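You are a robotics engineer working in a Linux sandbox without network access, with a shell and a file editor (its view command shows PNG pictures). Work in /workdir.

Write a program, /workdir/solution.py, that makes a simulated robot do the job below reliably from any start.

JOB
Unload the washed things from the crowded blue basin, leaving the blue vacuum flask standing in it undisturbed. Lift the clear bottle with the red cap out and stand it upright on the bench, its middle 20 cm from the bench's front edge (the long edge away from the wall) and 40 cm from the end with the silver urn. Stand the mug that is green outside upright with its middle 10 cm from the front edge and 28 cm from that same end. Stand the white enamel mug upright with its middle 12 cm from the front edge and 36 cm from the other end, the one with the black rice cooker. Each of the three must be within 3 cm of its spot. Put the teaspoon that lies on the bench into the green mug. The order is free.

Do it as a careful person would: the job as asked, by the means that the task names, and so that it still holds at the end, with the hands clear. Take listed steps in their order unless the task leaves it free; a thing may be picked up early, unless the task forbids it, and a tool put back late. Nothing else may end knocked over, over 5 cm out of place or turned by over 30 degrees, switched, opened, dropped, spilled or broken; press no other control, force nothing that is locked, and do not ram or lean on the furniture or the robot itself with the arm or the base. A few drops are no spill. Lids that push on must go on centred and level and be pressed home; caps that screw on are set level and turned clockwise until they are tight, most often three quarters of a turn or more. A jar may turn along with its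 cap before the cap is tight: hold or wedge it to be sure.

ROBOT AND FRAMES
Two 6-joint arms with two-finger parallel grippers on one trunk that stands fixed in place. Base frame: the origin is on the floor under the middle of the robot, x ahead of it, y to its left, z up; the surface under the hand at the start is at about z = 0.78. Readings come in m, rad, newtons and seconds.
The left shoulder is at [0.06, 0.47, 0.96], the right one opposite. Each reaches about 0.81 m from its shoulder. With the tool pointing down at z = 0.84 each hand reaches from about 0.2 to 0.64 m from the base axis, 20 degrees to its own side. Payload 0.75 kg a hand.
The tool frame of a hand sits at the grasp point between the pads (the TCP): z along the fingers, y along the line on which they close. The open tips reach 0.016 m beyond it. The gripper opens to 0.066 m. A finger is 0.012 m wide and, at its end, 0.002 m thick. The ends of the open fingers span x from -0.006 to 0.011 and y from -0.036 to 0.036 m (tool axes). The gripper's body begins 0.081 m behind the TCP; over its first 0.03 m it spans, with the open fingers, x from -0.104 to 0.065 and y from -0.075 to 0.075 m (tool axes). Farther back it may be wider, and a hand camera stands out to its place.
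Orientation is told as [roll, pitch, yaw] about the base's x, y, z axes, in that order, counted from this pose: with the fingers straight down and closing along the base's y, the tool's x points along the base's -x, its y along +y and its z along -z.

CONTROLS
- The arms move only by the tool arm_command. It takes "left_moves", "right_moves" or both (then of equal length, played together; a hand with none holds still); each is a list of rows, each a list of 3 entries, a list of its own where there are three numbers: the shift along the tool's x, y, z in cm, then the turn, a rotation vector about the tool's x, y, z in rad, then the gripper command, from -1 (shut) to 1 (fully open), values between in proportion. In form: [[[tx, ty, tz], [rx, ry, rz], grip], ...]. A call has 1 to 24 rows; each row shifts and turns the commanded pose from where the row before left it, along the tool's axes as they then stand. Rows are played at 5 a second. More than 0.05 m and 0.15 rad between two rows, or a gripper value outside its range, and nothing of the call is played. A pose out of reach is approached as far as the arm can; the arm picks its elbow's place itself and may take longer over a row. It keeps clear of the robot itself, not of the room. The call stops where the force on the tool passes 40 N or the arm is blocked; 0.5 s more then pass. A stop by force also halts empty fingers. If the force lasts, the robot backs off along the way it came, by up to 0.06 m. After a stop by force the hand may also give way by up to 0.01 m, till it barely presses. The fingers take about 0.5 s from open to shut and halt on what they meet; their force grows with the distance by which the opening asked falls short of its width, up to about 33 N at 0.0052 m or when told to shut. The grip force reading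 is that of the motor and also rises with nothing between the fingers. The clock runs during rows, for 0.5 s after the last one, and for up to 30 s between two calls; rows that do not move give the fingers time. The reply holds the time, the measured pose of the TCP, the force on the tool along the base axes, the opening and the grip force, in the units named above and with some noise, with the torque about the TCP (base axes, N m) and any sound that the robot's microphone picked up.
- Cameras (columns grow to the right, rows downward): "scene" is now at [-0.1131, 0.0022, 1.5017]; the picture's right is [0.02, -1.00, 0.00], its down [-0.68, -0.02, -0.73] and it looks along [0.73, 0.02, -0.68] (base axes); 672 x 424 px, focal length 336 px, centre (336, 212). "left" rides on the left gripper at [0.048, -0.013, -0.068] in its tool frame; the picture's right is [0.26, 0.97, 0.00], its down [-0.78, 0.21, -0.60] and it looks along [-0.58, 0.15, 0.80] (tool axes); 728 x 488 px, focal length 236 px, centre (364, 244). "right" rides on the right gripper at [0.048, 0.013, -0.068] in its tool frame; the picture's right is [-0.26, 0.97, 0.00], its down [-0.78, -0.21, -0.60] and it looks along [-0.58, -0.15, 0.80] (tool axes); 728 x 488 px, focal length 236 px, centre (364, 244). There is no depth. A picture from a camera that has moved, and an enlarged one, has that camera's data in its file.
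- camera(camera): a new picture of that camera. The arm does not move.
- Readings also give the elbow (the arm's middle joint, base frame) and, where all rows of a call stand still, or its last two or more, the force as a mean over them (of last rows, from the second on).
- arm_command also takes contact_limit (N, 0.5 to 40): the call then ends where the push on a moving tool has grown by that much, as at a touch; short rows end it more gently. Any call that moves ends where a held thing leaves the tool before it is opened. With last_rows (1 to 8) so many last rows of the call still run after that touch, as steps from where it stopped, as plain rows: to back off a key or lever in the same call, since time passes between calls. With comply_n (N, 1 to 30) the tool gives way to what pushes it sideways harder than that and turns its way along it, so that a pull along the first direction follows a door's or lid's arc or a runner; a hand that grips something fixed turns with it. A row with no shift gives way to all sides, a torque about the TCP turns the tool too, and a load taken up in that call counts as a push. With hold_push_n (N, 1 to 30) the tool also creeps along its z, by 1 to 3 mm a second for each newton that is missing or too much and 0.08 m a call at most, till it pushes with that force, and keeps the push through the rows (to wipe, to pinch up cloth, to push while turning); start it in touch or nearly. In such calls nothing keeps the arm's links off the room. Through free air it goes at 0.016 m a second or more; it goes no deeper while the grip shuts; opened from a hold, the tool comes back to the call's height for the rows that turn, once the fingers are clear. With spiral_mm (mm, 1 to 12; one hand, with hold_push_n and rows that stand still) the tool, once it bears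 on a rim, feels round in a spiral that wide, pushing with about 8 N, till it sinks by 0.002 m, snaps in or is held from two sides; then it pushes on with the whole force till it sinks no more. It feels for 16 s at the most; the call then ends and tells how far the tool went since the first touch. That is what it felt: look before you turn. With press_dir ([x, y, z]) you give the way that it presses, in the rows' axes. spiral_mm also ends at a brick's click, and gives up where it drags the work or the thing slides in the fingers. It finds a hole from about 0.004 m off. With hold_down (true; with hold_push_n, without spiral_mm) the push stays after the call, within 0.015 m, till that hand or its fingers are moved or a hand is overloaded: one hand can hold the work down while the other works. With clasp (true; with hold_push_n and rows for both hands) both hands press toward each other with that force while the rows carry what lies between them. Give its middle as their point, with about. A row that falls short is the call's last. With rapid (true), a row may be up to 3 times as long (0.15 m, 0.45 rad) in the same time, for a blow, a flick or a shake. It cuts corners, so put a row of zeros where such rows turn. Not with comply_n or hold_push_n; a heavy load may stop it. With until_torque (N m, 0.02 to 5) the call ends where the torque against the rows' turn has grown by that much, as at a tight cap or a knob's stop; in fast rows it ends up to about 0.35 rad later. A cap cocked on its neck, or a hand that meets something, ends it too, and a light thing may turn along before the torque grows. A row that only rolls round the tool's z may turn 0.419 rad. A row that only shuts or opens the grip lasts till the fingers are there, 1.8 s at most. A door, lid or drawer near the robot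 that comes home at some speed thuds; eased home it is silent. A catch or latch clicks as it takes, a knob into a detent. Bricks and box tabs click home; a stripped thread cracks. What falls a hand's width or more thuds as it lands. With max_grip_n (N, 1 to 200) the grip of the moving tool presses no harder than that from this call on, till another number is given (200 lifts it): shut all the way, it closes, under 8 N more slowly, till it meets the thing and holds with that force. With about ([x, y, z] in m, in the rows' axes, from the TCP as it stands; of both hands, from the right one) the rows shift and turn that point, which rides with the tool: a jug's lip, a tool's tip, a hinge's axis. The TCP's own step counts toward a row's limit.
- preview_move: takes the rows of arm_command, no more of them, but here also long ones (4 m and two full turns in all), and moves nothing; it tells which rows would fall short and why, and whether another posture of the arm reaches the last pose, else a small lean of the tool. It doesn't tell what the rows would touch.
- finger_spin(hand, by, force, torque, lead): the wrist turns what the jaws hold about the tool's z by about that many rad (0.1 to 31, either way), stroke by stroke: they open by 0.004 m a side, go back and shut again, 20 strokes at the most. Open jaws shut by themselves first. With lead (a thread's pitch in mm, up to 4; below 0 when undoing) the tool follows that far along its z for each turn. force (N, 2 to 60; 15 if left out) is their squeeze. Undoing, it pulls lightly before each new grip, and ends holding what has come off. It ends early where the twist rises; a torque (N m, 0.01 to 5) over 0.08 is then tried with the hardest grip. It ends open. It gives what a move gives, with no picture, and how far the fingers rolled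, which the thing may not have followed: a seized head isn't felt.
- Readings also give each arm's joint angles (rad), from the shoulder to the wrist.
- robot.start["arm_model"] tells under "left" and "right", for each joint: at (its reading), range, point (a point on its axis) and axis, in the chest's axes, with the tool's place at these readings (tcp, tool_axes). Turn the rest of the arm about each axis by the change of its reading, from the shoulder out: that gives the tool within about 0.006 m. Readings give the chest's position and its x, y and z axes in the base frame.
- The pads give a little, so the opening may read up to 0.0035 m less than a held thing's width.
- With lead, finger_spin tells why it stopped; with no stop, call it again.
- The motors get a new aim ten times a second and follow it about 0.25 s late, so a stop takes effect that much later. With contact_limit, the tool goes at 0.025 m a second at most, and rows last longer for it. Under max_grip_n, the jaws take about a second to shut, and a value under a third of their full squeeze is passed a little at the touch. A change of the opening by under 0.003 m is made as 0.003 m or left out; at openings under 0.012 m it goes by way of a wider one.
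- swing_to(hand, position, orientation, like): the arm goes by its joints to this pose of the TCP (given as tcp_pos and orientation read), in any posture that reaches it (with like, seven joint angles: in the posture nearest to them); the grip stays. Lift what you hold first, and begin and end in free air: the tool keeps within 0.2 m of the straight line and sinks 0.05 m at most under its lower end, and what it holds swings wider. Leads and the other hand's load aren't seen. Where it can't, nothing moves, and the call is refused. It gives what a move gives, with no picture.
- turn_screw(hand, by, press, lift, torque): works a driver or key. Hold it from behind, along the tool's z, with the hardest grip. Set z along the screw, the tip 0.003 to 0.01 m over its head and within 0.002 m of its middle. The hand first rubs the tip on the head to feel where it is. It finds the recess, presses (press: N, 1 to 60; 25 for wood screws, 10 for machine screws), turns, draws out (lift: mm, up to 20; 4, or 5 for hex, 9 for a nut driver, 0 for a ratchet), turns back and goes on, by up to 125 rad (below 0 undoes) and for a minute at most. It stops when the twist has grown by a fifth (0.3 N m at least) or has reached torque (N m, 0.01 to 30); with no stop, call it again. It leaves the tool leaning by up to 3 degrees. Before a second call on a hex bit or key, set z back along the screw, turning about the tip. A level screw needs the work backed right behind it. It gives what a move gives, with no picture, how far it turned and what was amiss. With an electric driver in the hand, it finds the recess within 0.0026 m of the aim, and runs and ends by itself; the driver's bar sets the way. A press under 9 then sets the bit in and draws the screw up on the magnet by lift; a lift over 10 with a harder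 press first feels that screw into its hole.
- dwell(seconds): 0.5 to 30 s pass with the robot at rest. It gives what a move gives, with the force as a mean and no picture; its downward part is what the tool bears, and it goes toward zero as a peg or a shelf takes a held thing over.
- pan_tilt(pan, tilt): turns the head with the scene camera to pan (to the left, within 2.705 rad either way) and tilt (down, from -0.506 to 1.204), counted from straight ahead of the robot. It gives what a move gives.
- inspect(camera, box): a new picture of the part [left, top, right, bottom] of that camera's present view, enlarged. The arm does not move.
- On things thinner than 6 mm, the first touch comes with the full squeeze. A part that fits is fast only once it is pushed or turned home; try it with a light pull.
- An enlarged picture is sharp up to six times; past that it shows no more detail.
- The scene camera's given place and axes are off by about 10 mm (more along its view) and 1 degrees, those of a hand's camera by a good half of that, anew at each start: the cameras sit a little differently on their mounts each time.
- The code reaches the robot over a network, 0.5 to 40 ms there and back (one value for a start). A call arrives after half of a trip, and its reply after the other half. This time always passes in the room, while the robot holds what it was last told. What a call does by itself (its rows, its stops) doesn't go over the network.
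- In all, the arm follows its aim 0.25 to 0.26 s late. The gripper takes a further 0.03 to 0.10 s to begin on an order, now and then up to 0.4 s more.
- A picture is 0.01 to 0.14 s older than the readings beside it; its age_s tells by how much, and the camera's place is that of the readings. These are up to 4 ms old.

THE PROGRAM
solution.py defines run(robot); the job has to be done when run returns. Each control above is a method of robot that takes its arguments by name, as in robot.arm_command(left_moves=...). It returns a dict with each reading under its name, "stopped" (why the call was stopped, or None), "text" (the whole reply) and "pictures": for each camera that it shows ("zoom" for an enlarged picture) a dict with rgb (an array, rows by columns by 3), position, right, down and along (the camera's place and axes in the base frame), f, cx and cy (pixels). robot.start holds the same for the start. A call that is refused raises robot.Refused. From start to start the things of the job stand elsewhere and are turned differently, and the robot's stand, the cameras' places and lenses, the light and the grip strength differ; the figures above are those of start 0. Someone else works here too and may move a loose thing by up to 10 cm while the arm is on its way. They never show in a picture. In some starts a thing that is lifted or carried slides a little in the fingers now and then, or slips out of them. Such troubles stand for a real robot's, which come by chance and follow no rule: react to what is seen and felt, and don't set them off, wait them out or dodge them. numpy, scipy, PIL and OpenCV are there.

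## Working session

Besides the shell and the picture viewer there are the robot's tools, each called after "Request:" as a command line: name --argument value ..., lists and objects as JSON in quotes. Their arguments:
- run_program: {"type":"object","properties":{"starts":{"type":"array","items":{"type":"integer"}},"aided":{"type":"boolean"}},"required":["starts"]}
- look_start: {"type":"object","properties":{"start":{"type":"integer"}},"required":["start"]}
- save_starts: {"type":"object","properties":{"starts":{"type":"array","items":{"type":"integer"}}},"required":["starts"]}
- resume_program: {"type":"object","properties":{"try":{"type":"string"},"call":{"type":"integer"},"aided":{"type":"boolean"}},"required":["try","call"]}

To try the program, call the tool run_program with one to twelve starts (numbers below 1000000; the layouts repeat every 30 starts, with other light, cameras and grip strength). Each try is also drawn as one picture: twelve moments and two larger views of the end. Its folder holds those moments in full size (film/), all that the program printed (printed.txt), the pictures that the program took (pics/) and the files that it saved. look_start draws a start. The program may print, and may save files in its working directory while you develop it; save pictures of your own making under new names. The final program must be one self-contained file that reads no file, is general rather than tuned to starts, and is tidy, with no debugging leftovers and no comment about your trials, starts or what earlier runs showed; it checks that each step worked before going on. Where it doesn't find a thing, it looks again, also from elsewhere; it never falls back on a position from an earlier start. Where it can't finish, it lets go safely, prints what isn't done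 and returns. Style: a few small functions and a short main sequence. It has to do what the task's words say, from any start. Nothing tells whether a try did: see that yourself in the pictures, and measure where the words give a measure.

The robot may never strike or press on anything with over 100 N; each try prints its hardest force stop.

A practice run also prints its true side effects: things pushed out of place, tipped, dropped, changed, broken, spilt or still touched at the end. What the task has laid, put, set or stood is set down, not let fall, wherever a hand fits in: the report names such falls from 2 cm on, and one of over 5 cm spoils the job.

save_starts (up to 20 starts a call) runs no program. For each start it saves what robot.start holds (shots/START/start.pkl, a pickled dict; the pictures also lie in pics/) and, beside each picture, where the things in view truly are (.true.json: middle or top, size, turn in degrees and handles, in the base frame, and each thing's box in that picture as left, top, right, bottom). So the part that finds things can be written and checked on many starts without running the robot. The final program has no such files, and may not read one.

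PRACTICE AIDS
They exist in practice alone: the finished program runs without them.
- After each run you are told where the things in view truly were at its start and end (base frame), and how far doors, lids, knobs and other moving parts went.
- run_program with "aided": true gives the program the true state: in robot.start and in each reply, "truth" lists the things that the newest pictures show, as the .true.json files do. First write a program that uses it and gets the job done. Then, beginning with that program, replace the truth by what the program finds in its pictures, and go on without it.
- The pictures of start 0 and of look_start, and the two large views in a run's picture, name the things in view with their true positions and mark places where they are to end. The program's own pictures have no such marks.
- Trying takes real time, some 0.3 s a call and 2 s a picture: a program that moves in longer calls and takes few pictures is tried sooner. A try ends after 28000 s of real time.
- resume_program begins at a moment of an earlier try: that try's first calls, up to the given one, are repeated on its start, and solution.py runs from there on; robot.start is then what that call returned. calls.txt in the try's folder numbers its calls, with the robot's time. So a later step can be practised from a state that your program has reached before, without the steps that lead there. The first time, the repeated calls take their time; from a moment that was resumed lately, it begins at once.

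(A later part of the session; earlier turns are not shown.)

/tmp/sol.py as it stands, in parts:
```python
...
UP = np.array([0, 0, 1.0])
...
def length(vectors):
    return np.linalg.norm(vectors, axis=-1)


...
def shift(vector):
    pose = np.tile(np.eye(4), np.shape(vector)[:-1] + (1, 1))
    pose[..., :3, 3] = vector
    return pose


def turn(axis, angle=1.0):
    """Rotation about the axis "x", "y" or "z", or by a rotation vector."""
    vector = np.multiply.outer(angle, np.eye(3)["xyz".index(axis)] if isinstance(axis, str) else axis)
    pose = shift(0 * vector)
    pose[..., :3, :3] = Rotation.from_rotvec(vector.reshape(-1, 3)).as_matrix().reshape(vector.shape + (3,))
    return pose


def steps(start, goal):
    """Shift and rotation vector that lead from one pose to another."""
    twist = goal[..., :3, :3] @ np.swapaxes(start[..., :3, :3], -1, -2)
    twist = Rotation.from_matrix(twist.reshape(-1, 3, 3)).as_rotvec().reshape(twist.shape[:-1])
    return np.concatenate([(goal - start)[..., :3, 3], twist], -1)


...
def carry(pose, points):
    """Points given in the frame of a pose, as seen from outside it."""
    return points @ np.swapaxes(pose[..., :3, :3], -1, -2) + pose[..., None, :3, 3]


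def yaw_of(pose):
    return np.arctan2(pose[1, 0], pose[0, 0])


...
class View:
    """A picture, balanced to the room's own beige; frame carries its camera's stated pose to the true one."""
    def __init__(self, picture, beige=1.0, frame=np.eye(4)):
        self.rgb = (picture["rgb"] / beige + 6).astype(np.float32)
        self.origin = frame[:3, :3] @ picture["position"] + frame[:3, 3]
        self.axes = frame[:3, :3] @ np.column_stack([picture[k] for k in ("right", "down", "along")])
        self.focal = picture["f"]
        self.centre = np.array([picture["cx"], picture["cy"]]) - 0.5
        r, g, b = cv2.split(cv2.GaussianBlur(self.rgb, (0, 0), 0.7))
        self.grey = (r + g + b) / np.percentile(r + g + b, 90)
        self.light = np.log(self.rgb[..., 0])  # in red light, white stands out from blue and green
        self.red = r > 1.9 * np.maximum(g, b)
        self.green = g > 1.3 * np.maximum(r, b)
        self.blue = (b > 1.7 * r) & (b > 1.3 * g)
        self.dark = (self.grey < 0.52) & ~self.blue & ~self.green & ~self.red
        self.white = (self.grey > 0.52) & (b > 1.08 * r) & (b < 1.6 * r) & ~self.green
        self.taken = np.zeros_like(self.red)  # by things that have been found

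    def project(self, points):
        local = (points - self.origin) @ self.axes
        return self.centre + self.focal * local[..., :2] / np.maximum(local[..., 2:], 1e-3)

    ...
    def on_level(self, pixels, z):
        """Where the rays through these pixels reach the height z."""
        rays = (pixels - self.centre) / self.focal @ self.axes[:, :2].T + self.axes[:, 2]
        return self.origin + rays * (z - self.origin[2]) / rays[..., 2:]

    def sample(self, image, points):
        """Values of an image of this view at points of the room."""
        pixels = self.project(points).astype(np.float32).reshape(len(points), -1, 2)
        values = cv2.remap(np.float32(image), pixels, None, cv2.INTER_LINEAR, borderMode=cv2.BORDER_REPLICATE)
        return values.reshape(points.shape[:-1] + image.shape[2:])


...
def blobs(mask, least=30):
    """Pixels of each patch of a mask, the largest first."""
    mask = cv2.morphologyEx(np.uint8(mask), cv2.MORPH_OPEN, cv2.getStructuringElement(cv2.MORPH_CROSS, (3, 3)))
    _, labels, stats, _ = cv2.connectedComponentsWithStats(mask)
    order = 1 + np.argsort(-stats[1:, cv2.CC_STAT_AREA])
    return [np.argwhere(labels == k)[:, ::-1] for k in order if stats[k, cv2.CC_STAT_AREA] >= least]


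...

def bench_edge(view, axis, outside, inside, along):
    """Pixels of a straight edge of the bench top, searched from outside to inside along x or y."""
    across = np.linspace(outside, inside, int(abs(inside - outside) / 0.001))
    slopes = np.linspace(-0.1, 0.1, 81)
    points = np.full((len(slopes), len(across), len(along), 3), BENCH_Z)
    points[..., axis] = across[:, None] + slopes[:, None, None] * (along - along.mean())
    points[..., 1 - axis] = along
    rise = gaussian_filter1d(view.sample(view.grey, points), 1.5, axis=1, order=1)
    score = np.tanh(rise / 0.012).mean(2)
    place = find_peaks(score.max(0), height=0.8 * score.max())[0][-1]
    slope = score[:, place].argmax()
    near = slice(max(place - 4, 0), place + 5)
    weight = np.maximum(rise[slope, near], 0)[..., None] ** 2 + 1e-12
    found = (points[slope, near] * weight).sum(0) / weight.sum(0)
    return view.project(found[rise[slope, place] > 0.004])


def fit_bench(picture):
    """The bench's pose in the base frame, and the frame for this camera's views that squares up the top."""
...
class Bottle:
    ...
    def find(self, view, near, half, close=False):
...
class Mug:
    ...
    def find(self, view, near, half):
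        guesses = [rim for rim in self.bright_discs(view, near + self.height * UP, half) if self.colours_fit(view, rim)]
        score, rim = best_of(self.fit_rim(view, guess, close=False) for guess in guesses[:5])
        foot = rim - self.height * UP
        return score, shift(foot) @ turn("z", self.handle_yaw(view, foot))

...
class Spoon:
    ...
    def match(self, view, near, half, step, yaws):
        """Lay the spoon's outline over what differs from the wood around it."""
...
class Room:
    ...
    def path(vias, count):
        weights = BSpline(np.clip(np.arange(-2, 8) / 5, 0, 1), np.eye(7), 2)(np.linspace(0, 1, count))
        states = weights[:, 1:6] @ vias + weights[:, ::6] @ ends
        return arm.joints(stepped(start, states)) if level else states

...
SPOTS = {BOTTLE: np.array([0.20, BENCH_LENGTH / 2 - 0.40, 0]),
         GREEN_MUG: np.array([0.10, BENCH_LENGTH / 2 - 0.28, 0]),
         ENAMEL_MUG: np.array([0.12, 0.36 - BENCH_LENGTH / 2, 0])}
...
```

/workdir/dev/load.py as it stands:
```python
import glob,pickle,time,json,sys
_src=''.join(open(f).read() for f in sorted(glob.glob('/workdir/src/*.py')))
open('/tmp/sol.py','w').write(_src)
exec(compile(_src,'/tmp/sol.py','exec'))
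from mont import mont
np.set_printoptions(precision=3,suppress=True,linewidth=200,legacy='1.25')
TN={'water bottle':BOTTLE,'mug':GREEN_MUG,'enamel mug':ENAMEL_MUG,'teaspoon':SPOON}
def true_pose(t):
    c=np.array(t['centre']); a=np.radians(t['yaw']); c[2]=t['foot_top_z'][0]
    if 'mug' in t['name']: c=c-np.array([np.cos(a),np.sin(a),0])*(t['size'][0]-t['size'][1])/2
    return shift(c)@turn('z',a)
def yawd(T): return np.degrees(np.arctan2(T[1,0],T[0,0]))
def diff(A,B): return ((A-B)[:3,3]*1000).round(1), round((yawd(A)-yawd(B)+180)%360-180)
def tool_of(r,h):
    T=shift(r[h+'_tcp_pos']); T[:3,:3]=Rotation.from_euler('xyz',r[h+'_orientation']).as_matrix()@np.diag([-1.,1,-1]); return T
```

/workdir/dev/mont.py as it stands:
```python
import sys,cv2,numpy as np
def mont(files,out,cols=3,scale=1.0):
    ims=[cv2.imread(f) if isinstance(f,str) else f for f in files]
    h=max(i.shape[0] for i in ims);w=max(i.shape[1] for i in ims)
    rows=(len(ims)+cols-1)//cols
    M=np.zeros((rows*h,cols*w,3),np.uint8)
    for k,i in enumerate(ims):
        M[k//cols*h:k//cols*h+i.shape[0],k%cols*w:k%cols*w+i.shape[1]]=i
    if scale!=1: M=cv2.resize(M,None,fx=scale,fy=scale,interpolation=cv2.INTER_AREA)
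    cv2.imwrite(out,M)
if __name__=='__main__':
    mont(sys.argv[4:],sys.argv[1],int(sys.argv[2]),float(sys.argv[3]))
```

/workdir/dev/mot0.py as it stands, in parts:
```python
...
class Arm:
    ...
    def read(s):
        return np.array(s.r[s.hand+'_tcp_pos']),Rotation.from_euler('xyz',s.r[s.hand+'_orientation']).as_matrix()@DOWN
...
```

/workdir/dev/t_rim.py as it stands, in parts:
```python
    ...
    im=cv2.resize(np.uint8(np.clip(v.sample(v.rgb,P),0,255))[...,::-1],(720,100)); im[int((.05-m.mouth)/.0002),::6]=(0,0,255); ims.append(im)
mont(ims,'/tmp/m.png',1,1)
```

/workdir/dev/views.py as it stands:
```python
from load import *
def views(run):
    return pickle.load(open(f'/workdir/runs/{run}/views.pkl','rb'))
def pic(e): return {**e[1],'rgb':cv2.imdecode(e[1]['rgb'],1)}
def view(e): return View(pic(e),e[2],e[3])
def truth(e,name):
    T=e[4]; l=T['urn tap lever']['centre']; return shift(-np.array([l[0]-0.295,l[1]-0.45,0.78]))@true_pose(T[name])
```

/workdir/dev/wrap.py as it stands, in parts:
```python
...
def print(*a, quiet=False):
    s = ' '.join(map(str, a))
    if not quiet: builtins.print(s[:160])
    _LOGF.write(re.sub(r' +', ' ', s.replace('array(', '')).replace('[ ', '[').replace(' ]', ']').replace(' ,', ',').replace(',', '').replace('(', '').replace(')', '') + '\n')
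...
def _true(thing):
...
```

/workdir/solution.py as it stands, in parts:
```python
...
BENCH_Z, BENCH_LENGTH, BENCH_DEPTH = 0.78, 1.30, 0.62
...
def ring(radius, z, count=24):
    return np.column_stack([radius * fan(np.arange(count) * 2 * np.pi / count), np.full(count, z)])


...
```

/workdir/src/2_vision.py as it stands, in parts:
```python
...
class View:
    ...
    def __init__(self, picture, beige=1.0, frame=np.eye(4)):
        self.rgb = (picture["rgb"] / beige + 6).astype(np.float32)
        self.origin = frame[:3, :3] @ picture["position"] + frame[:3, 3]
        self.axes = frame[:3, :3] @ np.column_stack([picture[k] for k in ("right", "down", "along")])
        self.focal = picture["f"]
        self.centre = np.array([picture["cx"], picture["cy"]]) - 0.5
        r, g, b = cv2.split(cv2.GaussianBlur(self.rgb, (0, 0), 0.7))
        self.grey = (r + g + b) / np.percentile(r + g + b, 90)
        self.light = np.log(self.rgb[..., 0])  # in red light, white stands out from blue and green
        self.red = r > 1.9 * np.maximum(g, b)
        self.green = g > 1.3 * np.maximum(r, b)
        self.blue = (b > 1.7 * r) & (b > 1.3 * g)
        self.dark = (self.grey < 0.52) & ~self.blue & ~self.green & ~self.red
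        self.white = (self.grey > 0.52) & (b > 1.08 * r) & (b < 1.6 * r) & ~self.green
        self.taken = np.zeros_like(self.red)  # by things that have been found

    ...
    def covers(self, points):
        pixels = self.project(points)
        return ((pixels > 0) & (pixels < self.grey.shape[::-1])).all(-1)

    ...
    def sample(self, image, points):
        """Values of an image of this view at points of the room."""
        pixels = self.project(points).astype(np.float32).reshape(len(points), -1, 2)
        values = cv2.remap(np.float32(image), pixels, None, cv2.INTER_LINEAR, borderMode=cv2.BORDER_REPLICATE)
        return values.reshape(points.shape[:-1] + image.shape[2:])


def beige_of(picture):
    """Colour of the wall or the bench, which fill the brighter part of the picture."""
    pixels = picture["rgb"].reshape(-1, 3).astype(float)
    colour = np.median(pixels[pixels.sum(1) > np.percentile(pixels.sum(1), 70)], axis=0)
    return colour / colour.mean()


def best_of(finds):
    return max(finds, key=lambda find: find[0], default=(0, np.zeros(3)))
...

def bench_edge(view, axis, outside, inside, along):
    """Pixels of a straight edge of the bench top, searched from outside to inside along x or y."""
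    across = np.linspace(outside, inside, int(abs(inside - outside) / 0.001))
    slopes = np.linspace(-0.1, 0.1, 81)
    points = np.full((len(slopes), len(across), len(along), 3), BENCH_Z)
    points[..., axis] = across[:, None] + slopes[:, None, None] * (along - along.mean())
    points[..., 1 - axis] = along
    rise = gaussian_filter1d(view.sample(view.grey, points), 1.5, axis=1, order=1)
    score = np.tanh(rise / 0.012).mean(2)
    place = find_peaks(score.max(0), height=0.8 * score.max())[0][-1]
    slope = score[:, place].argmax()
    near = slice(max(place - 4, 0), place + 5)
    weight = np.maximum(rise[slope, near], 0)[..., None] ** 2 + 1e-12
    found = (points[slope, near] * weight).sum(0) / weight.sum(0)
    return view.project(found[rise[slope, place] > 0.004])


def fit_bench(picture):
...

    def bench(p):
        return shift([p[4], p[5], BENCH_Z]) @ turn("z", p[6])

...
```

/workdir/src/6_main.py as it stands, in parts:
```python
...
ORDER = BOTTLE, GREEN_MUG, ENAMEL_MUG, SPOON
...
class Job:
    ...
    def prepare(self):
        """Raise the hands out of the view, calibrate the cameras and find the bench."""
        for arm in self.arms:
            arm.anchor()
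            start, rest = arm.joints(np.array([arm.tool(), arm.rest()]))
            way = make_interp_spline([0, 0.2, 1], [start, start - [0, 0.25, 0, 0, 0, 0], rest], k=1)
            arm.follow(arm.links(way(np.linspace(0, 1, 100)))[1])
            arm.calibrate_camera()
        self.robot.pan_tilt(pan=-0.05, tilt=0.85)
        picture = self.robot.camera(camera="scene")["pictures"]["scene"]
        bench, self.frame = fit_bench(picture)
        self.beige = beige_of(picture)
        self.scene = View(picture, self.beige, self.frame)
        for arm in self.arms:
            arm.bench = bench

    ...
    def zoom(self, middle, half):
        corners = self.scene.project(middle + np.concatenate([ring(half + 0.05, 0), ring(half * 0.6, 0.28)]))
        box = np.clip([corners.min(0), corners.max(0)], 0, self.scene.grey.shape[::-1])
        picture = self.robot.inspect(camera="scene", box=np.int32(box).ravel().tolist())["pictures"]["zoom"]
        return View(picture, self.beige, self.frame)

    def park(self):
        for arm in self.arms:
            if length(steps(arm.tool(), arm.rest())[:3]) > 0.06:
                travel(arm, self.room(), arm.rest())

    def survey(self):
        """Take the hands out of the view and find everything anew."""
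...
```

```bash
cd /workdir && cat > dev/fin.py <<'E'
from views import *
import re
# final accuracy: true distance of both middles from the spots, and the scene camera's error
for run in sys.argv[1:]:
    run=run.rstrip('/').split('/')[-1]; L=open(f'/workdir/runs/{run}/log.txt').read().split('\n'); out=[]
    for t in SPOTS:
        best=None
        for l in L:
            m=re.match(r'#(\d+) v\d+ find %s ([\d.]+) \[(.*?)\] (\S+) true \[(.*?)\] (\S+)'%t.name,l)
            if m and (best is None or (int(m[1]),float(m[2]))>best[0]): best=(int(m[1]),float(m[2])),np.array(m[3].split(),float),np.array(m[5].split(),float),float(m[6])
        _,f,tr,yaw=best; d=length(carry(shift(tr)@turn('z',np.radians(yaw)),t.middles)-SPOTS[t])*1000
        out.append('%-7s e%-8s'%('/'.join('%.0f'%x for x in d),'%.0f,%.0f'%tuple((f-tr)[:2]*1000)))
    print(run[:3],run[9:].rjust(4),*out)
E
cd dev; python fin.py ../runs/01[167]_*; cd ..; for a in "68 216" "86 218" "76 121" "61 207" "68 237" "86 241"; do set -- $a; grep -A2 "^#$2 touch" runs/017_start$1/log.txt | grep -v steps | cut -c1-100 | paste -s; done
```

```text
011    0 1       e0,1      9/11    e1,-1     3/13    e2,1     
011    3 141     e-71,34   12/12   e2,1      3/19    e1,2     
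011    5 8       e0,2      10/9    e1,0      9/10    e2,2     
011    9 1       e0,5      6/14    e1,1      9/8     e2,3     
016   15 19      e1,-1     9/10    e3,0      11/8    e0,-1    
016    2 16      e1,1      9/12    e2,0      8/8     e2,-1    
016    3 8       e0,2      3/22    e2,0      7/23    e1,1     
016    7 8       e0,2      11/10   e1,0      9/7     e1,2     
017   61 9       e-1,7     15/5    e0,6      2/17    e1,4     
017   63 19      e1,0      11/9    e2,0      2/15    e0,0     
017   64 9       e1,1      9/10    e2,-1     1/17    e0,0     
017   67 7       e1,1      8/16    e1,-1     12/5    e1,0     
017   68 7       e1,2      11/9    e3,1      3/13    e2,1     
017   70 15      e-2,9     4/23    e0,5      9/21    e1,8     
017   75 11      e1,1      17/4    e2,1      19/7    e2,1     
017   76 5       e1,-1     15/4    e3,-1     13/4    e0,-2    
017   77 6       e1,0      5/15    e1,1      7/13    e0,-1    
017   83 4       e2,-3     11/8    e3,-4     13/8    e-1,-5   
017   86 13      e3,-7     19/2    e3,-6     13/7    e-2,-6   
017   87 13      e1,0      16/5    e3,0      5/13    e1,1     
#216 touch True [0.045 0.533 0.017] [-8.0 1.8 16.8]	#219 go [0.045 0.533 0.019] err [1.6 0.1 -0.1 -0.1 -0.3 0.1] op 0.03
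#218 touch True [0.121 0.561 0.018] [3.0 0.8 12.6]	#221 go [0.121 0.561 0.02] err [1.2 -0.3 -0.3 0. -0.3 0.1] op 0.03
#121 touch True [0.049 0.325 0.016] [1.5 -0.4 14.7]	#124 go [0.049 0.325 0.018] err [1. 1.1 -1.6 0.3 -0.2 -0.1] op 0.03
#207 touch True [-0.004 0.255 0.017] [1.1 -1.9 14.8]	#210 go [-0.004 0.255 0.019] err [-0.7 -0.6 -1. 0.2 0.3 0.4] op 0.03
#237 touch True [0.045 0.533 0.017] [1.5 0.4 16.7]	#240 go [0.045 0.533 0.019] err [-0.6 -0.2 -0.7 0. -0.2 -0.4] op 0.03
#241 touch True [0.105 0.577 0.018] [1.9 1.1 22.5]	#244 go [0.105 0.577 0.02] err [0.6 1. -1. -0.1 0.1 0.5] op 0.03
```

```bash
cd /workdir/dev && cat > t_edge.py <<'E'
from views import *
import load
G=fit_bench.__globals__; be=G['bench_edge']
for run in sys.argv[1:]:
    run=run.rstrip('/').split('/')[-1]; V=views(run); e=V[2]; P=pic(e); E=[]
    G['bench_edge']=lambda *a:(E.append(be(*a)),E[-1])[1]
    bench,frame=fit_bench(P); v=View(P,1.0,frame); l=V[-1][4]['urn tap lever']['centre']; o=np.array([l[0]-.295,l[1]-.45,.78])
    res=[v.on_level(px,0)[:,ax]-pl for px,(ax,pl) in zip(E,((0,0),(1,.65),(1,-.65),(0,.62)))]
    F=bench@frame; rv=np.degrees(steps(np.eye(4),F)[3:]); dz=(carry(F,np.array([P['position']]))[0]-P['position'])*1000
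    z=View(pic(V[5]),V[5][2],frame); T={**V[-1][4],**V[5][4]}; err=[]
    for n in ('water bottle','mug','enamel mug'):
        tr=shift(-o)@true_pose(T[n]); sc,Q=TN[n].find(z,tr[:3,3],.03); err.append(((Q-tr)[:2,3]*1000).round())
    print(run[9:].rjust(4),'bench',o[:2],'err',((bench[:3,3]-o)[:2]*1000).round(),'yaw %.2f'%np.degrees(yaw_of(bench)),'n',[len(r) for r in res],'res',[round(r.mean()*1000,1) for r in res],'cam',rv.round(1),dz[2].round(),*err)
E
python t_edge.py ../runs/01[167]_* | tr -s ' '
```

```text
 0 bench [0.225 0. ] err [ 2. -16.] yaw -0.01 n [60, 50, 50, 37] res [0.1, 0.0, -0.1, -0.1] cam [1. 1. 0.2] -3.0 [-1. -0.] [ 2. -1.] [-1. 1.]
 3 bench [ 0.325 -0.05 ] err [ 7. 13.] yaw 0.01 n [59, 50, 49, 30] res [0.0, 0.0, -0.1, -0.1] cam [-1.4 0.5 -0.1] -10.0 [0. 2.] [3. 1.] [1. 3.]
 5 bench [ 0.275 -0.05 ] err [-3. 0.] yaw -0.01 n [60, 50, 46, 39] res [-0.0, -0.0, -0.1, -0.0] cam [-0.9 -1.1 0.2] 6.0 [-0. -0.] [ 3. -1.] [0. 1.]
 9 bench [0.325 0. ] err [-5. 2.] yaw 0.02 n [60, 50, 53, 32] res [0.2, 0.1, -0.1, -0.5] cam [-0.3 -0.5 -0.4] -8.0 [-1. 4.] [2. 2.] [1. 5.]
 15 bench [ 0.275 -0.1 ] err [-2. -3.] yaw -0.01 n [60, 50, 44, 35] res [0.1, 0.0, -0.1, -0.2] cam [ 0.4 -1. 0.1] 10.0 [ 0. -2.] [ 3. -2.] [ 0. -0.]
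 2 bench [ 0.325 -0.1 ] err [-1. -7.] yaw 0.00 n [59, 50, 45, 31] res [0.1, 0.0, -0.1, -0.1] cam [-1. 0.8 -0.1] 2.0 [ 1. -1.] [ 3. -2.] [1. 0.]
 3 bench [ 0.325 -0.05 ] err [ 9. 16.] yaw 0.00 n [59, 50, 49, 21] res [0.1, 0.1, -0.1, -1.3] cam [-1.3 0.4 -0. ] -12.0 [-0. 1.] [ 3. -0.] [1. 2.]
 7 bench [ 0.275 -0.05 ] err [2. 1.] yaw -0.02 n [60, 50, 49, 28] res [0.0, 0.0, -0.1, -0.0] cam [ 0.5 -0.7 0.4] -14.0 [-1. 1.] [ 2. -0.] [-0. 2.]
 61 bench [ 0.225 -0.05 ] err [ 6. -8.] yaw 0.03 n [60, 50, 49, 27] res [0.2, 0.1, -0.1, -0.6] cam [-1.2 1.2 -0.5] -18.0 [-1. 7.] [2. 5.] [-1. 7.]
 63 bench [ 0.325 -0.05 ] err [-2. -6.] yaw 0.00 n [60, 50, 48, 32] res [-0.1, -0.0, -0.1, 0.2] cam [-1.3 0.3 -0.1] -1.0 [ 0. -1.] [ 3. -2.] [0. 1.]
 64 bench [0.275 0. ] err [ 2. -9.] yaw 0.03 n [60, 50, 50, 34] res [-0.0, -0.0, -0.1, 0.0] cam [ 0.6 -0.2 -0.6] -17.0 [-0. -1.] [ 2. -2.] [0. 1.]
 67 bench [ 0.275 -0.05 ] err [ 0. 13.] yaw 0.03 n [60, 50, 49, 30] res [-0.0, -0.0, -0.0, 0.1] cam [ 0.3 0.5 -0.5] -5.0 [-0. -0.] [ 2. -1.] [0. 1.]
 68 bench [ 0.325 -0.05 ] err [-1. 1.] yaw -0.02 n [60, 50, 48, 34] res [-0.0, -0.0, 0.0, 0.1] cam [-0.1 1. 0.3] 9.0 [1. 0.] [ 3. -0.] [1. 1.]
 70 bench [0.325 0. ] err [ 9. -10.] yaw 0.03 n [60, 50, 54, 26] res [0.1, 0.0, -0.2, -0.3] cam [-1.2 -1.1 -0.5] -16.0 [-2. 10.] [2. 7.] [ 1. 10.]
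 75 bench [ 0.275 -0.1 ] err [-11. 10.] yaw -0.02 n [60, 50, 45, 35] res [0.0, 0.0, -0.1, -0.1] cam [-0.2 -0.1 0.3] 16.0 [-0. 1.] [ 3. -0.] [1. 2.]
 76 bench [ 0.325 -0.1 ] err [-3. 6.] yaw -0.01 n [60, 50, 45, 33] res [0.0, 0.0, -0.1, -0.1] cam [-0.5 -0.2 0.2] 7.0 [ 1. -2.] [ 3. -2.] [ 1. -0.]
 77 bench [0.325 0. ] err [ 7. -3.] yaw -0.01 n [60, 50, 54, 31] res [-0.1, -0.1, -0.1, 0.2] cam [-0.4 -0.3 0.2] 3.0 [-1. -1.] [ 3. -2.] [-0. 1.]
 83 bench [0.325 0. ] err [-6. 17.] yaw 0.00 n [60, 50, 51, 29] res [-0.0, -0.0, 0.0, 0.2] cam [ 0.2 -0.3 -0. ] -7.0 [ 1. -6.] [ 2. -6.] [ 1. -4.]
 86 bench [ 0.225 -0.1 ] err [-4. 20.] yaw -0.01 n [60, 50, 44, 37] res [0.1, 0.1, -0.2, -0.5] cam [ 1. -0.7 0.1] -5.0 [ 0. -10.] [ 3. -9.] [-1. -7.]
 87 bench [ 0.325 -0.05 ] err [-7. -4.] yaw 0.03 n [60, 50, 48, 37] res [-0.1, -0.0, -0.1, 0.1] cam [-0.8 -0.6 -0.5] -4.0 [-0. -1.] [ 3. -1.] [0. 1.]
```

```bash
cd /workdir/dev && cat > v_edge.py <<'E'
from views import *
G=fit_bench.__globals__; be=G['bench_edge']; ims=[]
for run in sys.argv[1:]:
    V=views(run); P=pic(V[2]); E=[]
    G['bench_edge']=lambda *a:(E.append(be(*a)),E[-1])[1]
    fit_bench(P)
    for px in E[1:3]:
        c=(px.min(0)+px.max(0))/2; k=3.2
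        im=cv2.warpAffine(P['rgb'][...,::-1],np.array([[k,0,160-k*c[0]],[0,k,200-k*c[1]]]),(320,400),flags=cv2.INTER_CUBIC)
        for p in px[::3]: cv2.circle(im,tuple(np.int32((p-c)*k+[160,200])),1,(0,0,255),-1)
        cv2.putText(im,run[9:],(5,20),0,0.6,(0,255,255),2); ims.append(im)
mont(ims,'/tmp/m.png',4,1)
E
python v_edge.py 017_start70 017_start86 017_start61 017_start83
```

```text
(no output)
```

View /tmp/m.png

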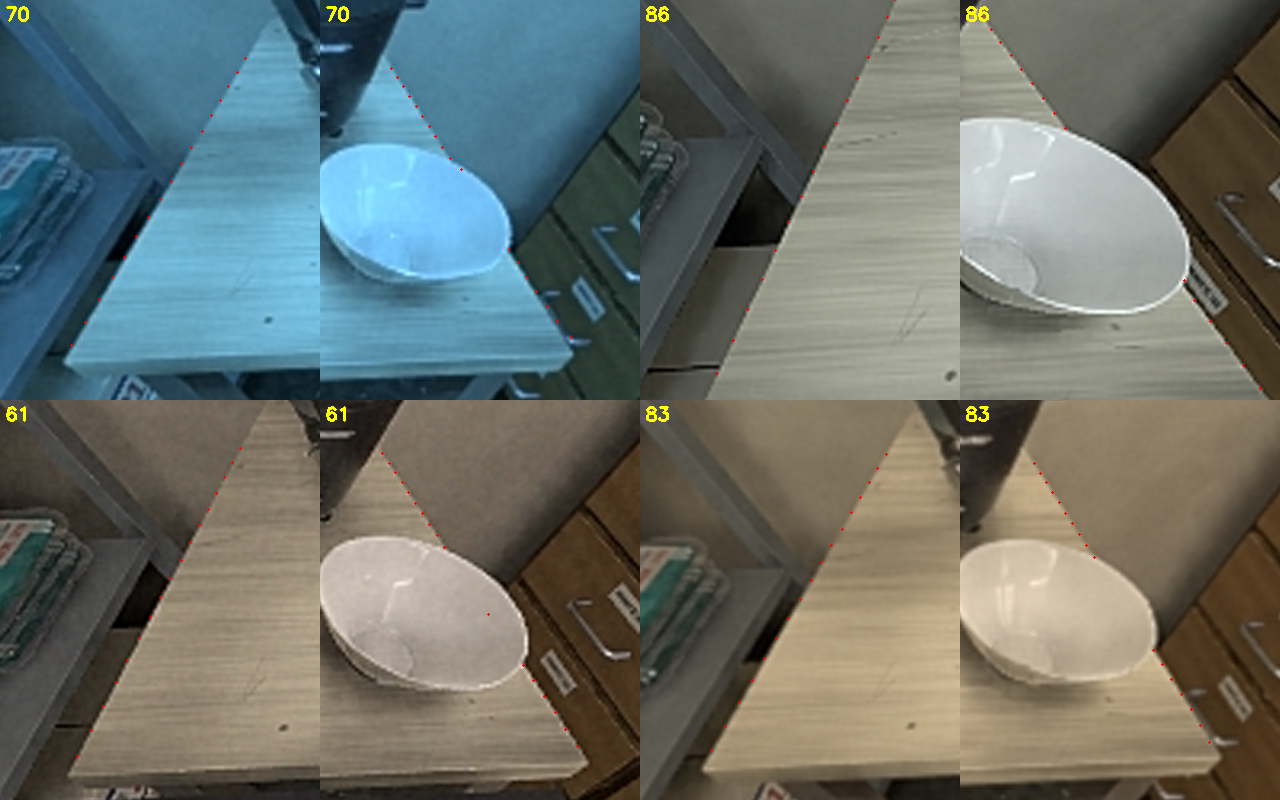

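```bash
cd /workdir/dev && cat > /tmp/a.py <<'E'
import sys; sys.path.insert(0,'/workdir/dev')
from views import *
for s in (70,86,61,83,77,63):
    V=views(f'017_start{s}'); P=pic(V[2]); Z=pic(V[5]); a=View(P,V[5][2],V[5][3]); z=view(V[5]); out=[]
    tr=truth((0,0,0,0,{**V[-1][4],**V[5][4]}),'water bottle')
    for v in (a,z,view(V[18])):
        px=[p for p in blobs(v.red,10) if length(p.mean(0)-v.project(tr[:3,3]+.2*UP))<.03*v.focal][0]
        out.append(((v.on_level(px.mean(0),.206)-tr[:3,3])[:2]*1000).round())
    print(s,P.get('age_s'),np.round(P['along'],4),np.round(Z['along'],4),np.round(pic(V[18])['along'],4),*out)
E
python /tmp/a.py; head -12 ../runs/017_start70/calls.txt | cut -c1-120
```

```text
70 0.05 [ 0.66  -0.032 -0.75 ] [ 0.66  -0.032 -0.75 ] [ 0.66  -0.032 -0.75 ] [-3. 10.] [-3. 10.] [-3. 10.]
86 0.046 [ 0.659 -0.033 -0.752] [ 0.659 -0.033 -0.752] [ 0.659 -0.033 -0.752] [ -0. -10.] [ -1. -10.] [ -1. -10.]
61 0.03 [ 0.658 -0.034 -0.752] [ 0.658 -0.034 -0.752] [ 0.658 -0.034 -0.752] [-2.  6.] [-2.  7.] [-2.  7.]
83 0.112 [ 0.66  -0.033 -0.75 ] [ 0.66  -0.033 -0.751] [ 0.66  -0.033 -0.751] [-1. -6.] [-0. -6.] [-0. -6.]
77 0.097 [ 0.66  -0.032 -0.751] [ 0.66  -0.033 -0.751] [ 0.66  -0.033 -0.751] [-2. -1.] [-1. -1.] [-1. -1.]
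63 0.035 [ 0.658 -0.034 -0.752] [ 0.658 -0.034 -0.752] [ 0.658 -0.034 -0.752] [-1. -1.] [-0. -1.] [-0. -1.]
1 0.8 s swing_to
2 6.2 s arm_command
3 6.9 s arm_command
4 6.9 s camera
5 7.7 s swing_to
6 13.0 s arm_command
7 14.6 s arm_command
8 14.6 s camera
9 15.7 s pan_tilt
10 15.7 s camera
11 16.1 s inspect
12 16.2 s inspect
```

```bash
cd /workdir/dev && cat > /tmp/a.py <<'E'
import sys; sys.path.insert(0,'/workdir/dev')
from views import *
G=fit_bench.__globals__; be=G['bench_edge']; ims=[]
for s in (70,86,77):
    V=views(f'017_start{s}'); P=pic(V[2]); E=[]
    G['bench_edge']=lambda *a:(E.append(be(*a)),E[-1])[1]
    b,frame=fit_bench(P); v=View(P,V[5][2],frame)
    print(s,P['f'],P['cx'],P['cy'],P['position'])
    for px,(ax,pl) in zip(E,((0,0),(1,.65),(1,-.65),(0,.62))):
        Q=v.on_level(px,0); print('  ',[(round(q[1-ax],2),round((q[ax]-pl)*1000,1)) for q in map(lambda a:np.median(a,0),np.array_split(Q,6))])
    x,y=np.meshgrid(np.arange(.72,-.08,-.002),np.arange(.72,-.72,-.002),indexing='ij')
    im=np.uint8(np.clip(v.sample(v.rgb,np.stack([x,y,0*x],-1)),0,255))[...,::-1].copy()
    for px in E:
        for q in v.on_level(px,0): cv2.circle(im,(int((.72-q[1])/.002),int((.72-q[0])/.002)),1,(0,0,255),-1)
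    ims.append(im)
mont(ims[:2],'/tmp/m.png',2,1)
E
python /tmp/a.py
```

```text
70 264.7 336.0 212.0 [-0.119 -0.004  1.493]
   [(-0.43, 0.9), (-0.26, -0.1), (-0.09, 0.1), (0.08, 0.2), (0.24, 0.1), (0.41, -0.6)]
   [(0.05, -0.2), (0.13, 0.5), (0.2, 0.3), (0.27, 0.1), (0.34, -0.4), (0.41, -0.1)]
   [(0.05, 0.1), (0.11, 1.1), (0.28, -0.4), (0.34, 0.2), (0.4, -0.2), (0.46, -0.6)]
   [(-0.27, -1.7), (-0.06, -0.2), (0.03, 0.3), (0.21, -0.6), (0.27, 0.3), (0.32, 1.0)]
86 325.1 336.0 212.0 [-0.119 -0.004  1.492]
   [(-0.33, -0.4), (-0.16, -0.4), (0.01, -0.1), (0.18, 0.4), (0.35, 0.5), (0.52, 0.7)]
   [(0.06, -1.8), (0.14, -0.9), (0.22, 0.1), (0.29, 0.7), (0.36, 1.0), (0.43, 1.6)]
   [(0.04, -0.1), (0.09, 0.5), (0.29, -0.1), (0.33, -0.1), (0.38, 0.0), (0.42, 0.2)]
   [(-0.3, -0.5), (-0.12, 0.5), (-0.04, 1.0), (0.07, -0.0), (0.18, -3.3), (0.29, -1.2)]
77 276.5 336.0 212.0 [-0.119 -0.004  1.493]
   [(-0.43, -0.4), (-0.26, -0.8), (-0.09, -0.4), (0.08, 0.3), (0.25, 0.4), (0.42, 0.6)]
   [(0.05, -0.5), (0.13, 0.4), (0.21, 0.2), (0.28, 0.0), (0.35, -0.3), (0.42, -0.0)]
   [(0.05, -1.1), (0.11, -0.0), (0.28, -1.2), (0.34, 0.6), (0.4, 0.7), (0.46, 0.8)]
   [(-0.3, 1.0), (-0.16, 1.3), (-0.05, -0.1), (0.02, -0.4), (0.24, -0.7), (0.3, 0.4)]
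```

View /tmp/m.png

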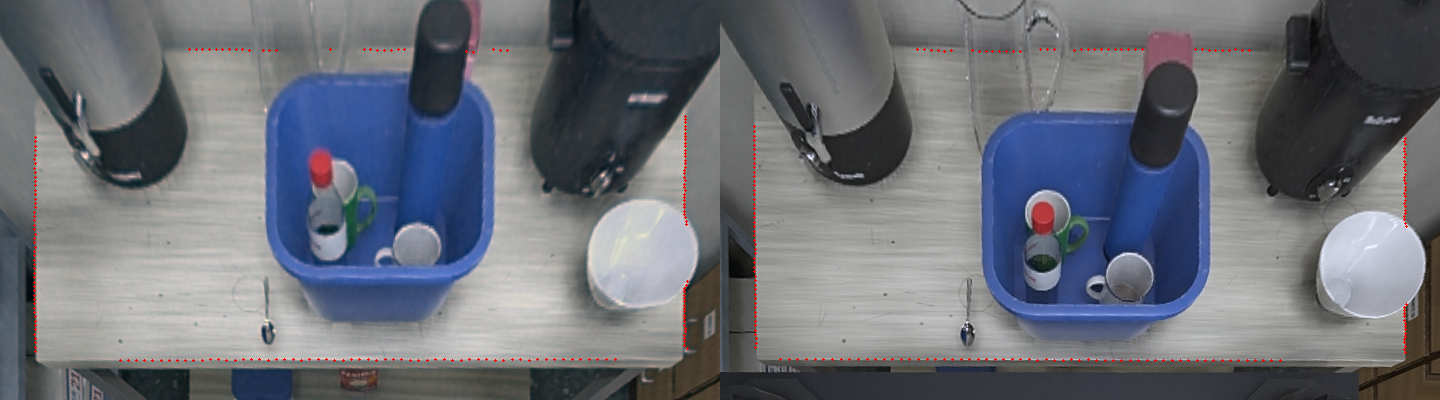

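```bash
cd /workdir/dev && cat > /tmp/a.py <<'E'
import sys; sys.path.insert(0,'/workdir/dev')
from views import *
G=fit_bench.__globals__; be=G['bench_edge']; ims=[]
for s in (70,86,61,83,77,63):
    V=views(f'017_start{s}'); P=pic(V[2]); E=[]
    G['bench_edge']=lambda *a:(E.append(be(*a)),E[-1])[1]
    b,frame=fit_bench(P); v=View(P,V[5][2],frame); z=view(V[5])
    pts=[]
    for n in ('water bottle','mug','enamel mug'):
        tr=truth((0,0,0,0,{**V[-1][4],**V[5][4]}),n); sc,Q=TN[n].find(z,tr[:3,3],.03); pts.append((v.project(Q[:3,3]+TN[n].height*UP),tr[:3,3]+TN[n].height*UP))
    o,A=v.origin.copy(),v.axes.copy()
    def mis(p,w):
        v.origin=o+p[:3]; v.axes=turn(p[3:6])[:3,:3]@A
        return np.concatenate([v.on_level(px,0)[:,ax]-pl for px,(ax,pl) in zip(E,((0,0),(1,.65),(1,-.65),(0,.62)))]+[w*(v.on_level(px,t[2])-t)[:2] for px,t in pts])/.001
    for w in (0,5):
        f=least_squares(mis,np.zeros(6),args=(w,),loss='soft_l1',x_scale=.01)
        print(s,w,'cost %.0f'%f.cost,(f.x[:3]*1000).round(),np.degrees(f.x[3:]).round(2),mis(f.x,1)[-6:].round(), np.degrees(np.sqrt(np.diag(np.linalg.inv(f.jac.T@f.jac)))[3]).round(2))
E
python /tmp/a.py
```

```text
70 0 cost 44 [ 0. -1.  0.] [0.02 0.01 0.01] [-2.  9.  2.  7.  1.  9.] 0.06
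70 5 cost 111 [  0. -16.   1.] [0.56 0.06 0.29] [-1.  1.  2. -0.  1.  2.] 0.02
86 0 cost 66 [ 0.  1. -0.] [-0.04  0.01  0.  ] [ 0. -9.  3. -8. -1. -6.] 0.07
86 5 cost 120 [ 2. 15. -1.] [-0.55  0.07 -0.22] [-0. -1.  2. -2. -1.  0.] 0.03
61 0 cost 48 [ 0. -1.  0.] [ 0.03  0.02 -0.  ] [-1.  6.  2.  5. -1.  7.] 0.08
61 5 cost 86 [  1. -12.   2.] [0.44 0.12 0.17] [-0.  0.  3. -0. -1.  1.] 0.02
83 0 cost 24 [-0.  0. -0.] [-0.01 -0.01 -0.  ] [ 1. -6.  2. -6.  1. -3.] 0.05
83 5 cost 70 [-1.  8. -0.] [-0.28 -0.02 -0.16] [ 0. -1.  2. -2.  1.  0.] 0.02
77 0 cost 49 [-0.  0.  0.] [-0.02  0.   -0.  ] [-1. -1.  3. -2.  0.  1.] 0.05
77 5 cost 74 [-0.  2.  0.] [-0.06  0.01 -0.03] [-1. -0.  3. -1.  0.  1.] 0.02
63 0 cost 34 [-0.  1. -0.] [-0.02 -0.   -0.01] [ 0. -1.  3. -2.  0.  1.] 0.05
63 5 cost 59 [-0.  2. -0.] [-0.07 -0.03 -0.05] [ 0. -0.  2. -1.  0.  1.] 0.02
```

```bash
cd /workdir && python - <<'E'
p='src/2_vision.py'; s=open(p).read()
s=s.replace('''        self.rgb = (picture["rgb"] / beige + 6).astype(np.float32)
''','''        self.beige, self.frame = beige, frame
        self.rgb = (picture["rgb"] / beige + 6).astype(np.float32)
''')
s=s.replace('''        return values.reshape(points.shape[:-1] + image.shape[2:])

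''','''        return values.reshape(points.shape[:-1] + image.shape[2:])


def enlarged(robot, scene, points):
    """A new, enlarged view of the part of the scene camera's view that holds these points."""
    pixels = scene.project(points)
    box = np.clip([pixels.min(0) - 8, pixels.max(0) + 8], 0, scene.grey.shape[::-1])
    reply = robot.inspect(camera="scene", box=np.int32(box).ravel().tolist())
    return View(reply["pictures"]["zoom"], scene.beige, scene.frame)

''')
a=s.index('def bench_edge'); b=s.index('    def bench(p):')
s=s[:a]+'''def sharpened(view, points, inward):
    """Points near an edge, moved across it to where the picture brightens most."""
    band = points + np.linspace(-0.007, 0.007, 57)[:, None, None] * inward
    rise = gaussian_filter1d(view.sample(view.grey, band), 2, axis=0, order=1)
    weight = np.maximum(rise, 1e-6)[..., None] ** 4
    return (band * weight).sum(0) / weight.sum(0)


def bench_edge(robot, view, axis, outside, inside, along):
    """Pixels of a straight edge of the bench top, searched from outside to inside along x or y."""
    across = np.linspace(outside, inside, int(abs(inside - outside) / 0.001))
    slopes = np.linspace(-0.1, 0.1, 81)
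    points = np.full((len(slopes), len(across), len(along), 3), BENCH_Z)
    points[..., axis] = across[:, None] + slopes[:, None, None] * (along - along.mean())
    points[..., 1 - axis] = along
    rise = gaussian_filter1d(view.sample(view.grey, points), 1.5, axis=1, order=1)
    score = np.tanh(rise / 0.012).mean(2)
    place = find_peaks(score.max(0), height=0.8 * score.max())[0][-1]
    slope = score[:, place].argmax()
    found = points[slope, place][(rise[slope, place] > 0.004) & view.covers(points[slope, place])]
    inward = np.eye(3)[axis] * np.sign(inside - outside)
    parts = [sharpened(enlarged(robot, view, part), part, inward) for part in np.array_split(found, 3)]
    return view.project(np.concatenate(parts))


def fit_bench(robot, picture):
    """The bench's pose in the base frame, and the frame for this camera's views that squares up the top."""
    view, half = View(picture), BENCH_LENGTH / 2
    front = bench_edge(robot, view, 0, 0.15, 0.5, np.linspace(-0.5, 0.5, 120))
    x = view.on_level(front, BENCH_Z)[:, 0].mean()
    left = bench_edge(robot, view, 1, 0.85, 0.4, x + np.linspace(0.02, 0.45, 100))
    y = view.on_level(left, BENCH_Z)[:, 1].mean() - half
    right = bench_edge(robot, view, 1, y - half - 0.08, y - half + 0.07, x + np.linspace(0.02, 0.47, 120))
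    back = bench_edge(robot, view, 0, x + BENCH_DEPTH + 0.08, x + BENCH_DEPTH - 0.07, y + np.linspace(-0.33, 0.33, 80))
    edges = [(front, 0, 0), (back, 0, BENCH_DEPTH), (left, 1, half), (right, 1, -half)]

'''+s[b:]
open(p,'w').write(s)
p='src/6_main.py'; s=open(p).read()
s=s.replace('''        bench, self.frame = fit_bench(picture)
        self.beige = beige_of(picture)
        self.scene = View(picture, self.beige, self.frame)
''','''        bench, frame = fit_bench(self.robot, picture)
        self.scene = View(picture, beige_of(picture), frame)
''')
a=s.index('        corners = self.scene.project'); b=s.index('    def park')
s=s[:a]+'''        return enlarged(self.robot, self.scene, middle + np.concatenate([ring(half + 0.03, 0), ring(half * 0.6, 0.26)]))

'''+s[b:]
open(p,'w').write(s)
E
cat > dev/exp_cal.py <<'E'


def _run(robot):
    job = Job(robot); job.prepare(); job.search = lambda: None; job.survey()
    print([((job.things[t][:2, 3] - _true(t)[0][:2]) * 1000).round() for t in ORDER])
E
cat src/*.py dev/wrap.py dev/exp_cal.py > solution.py
```

```text
(no output)
```

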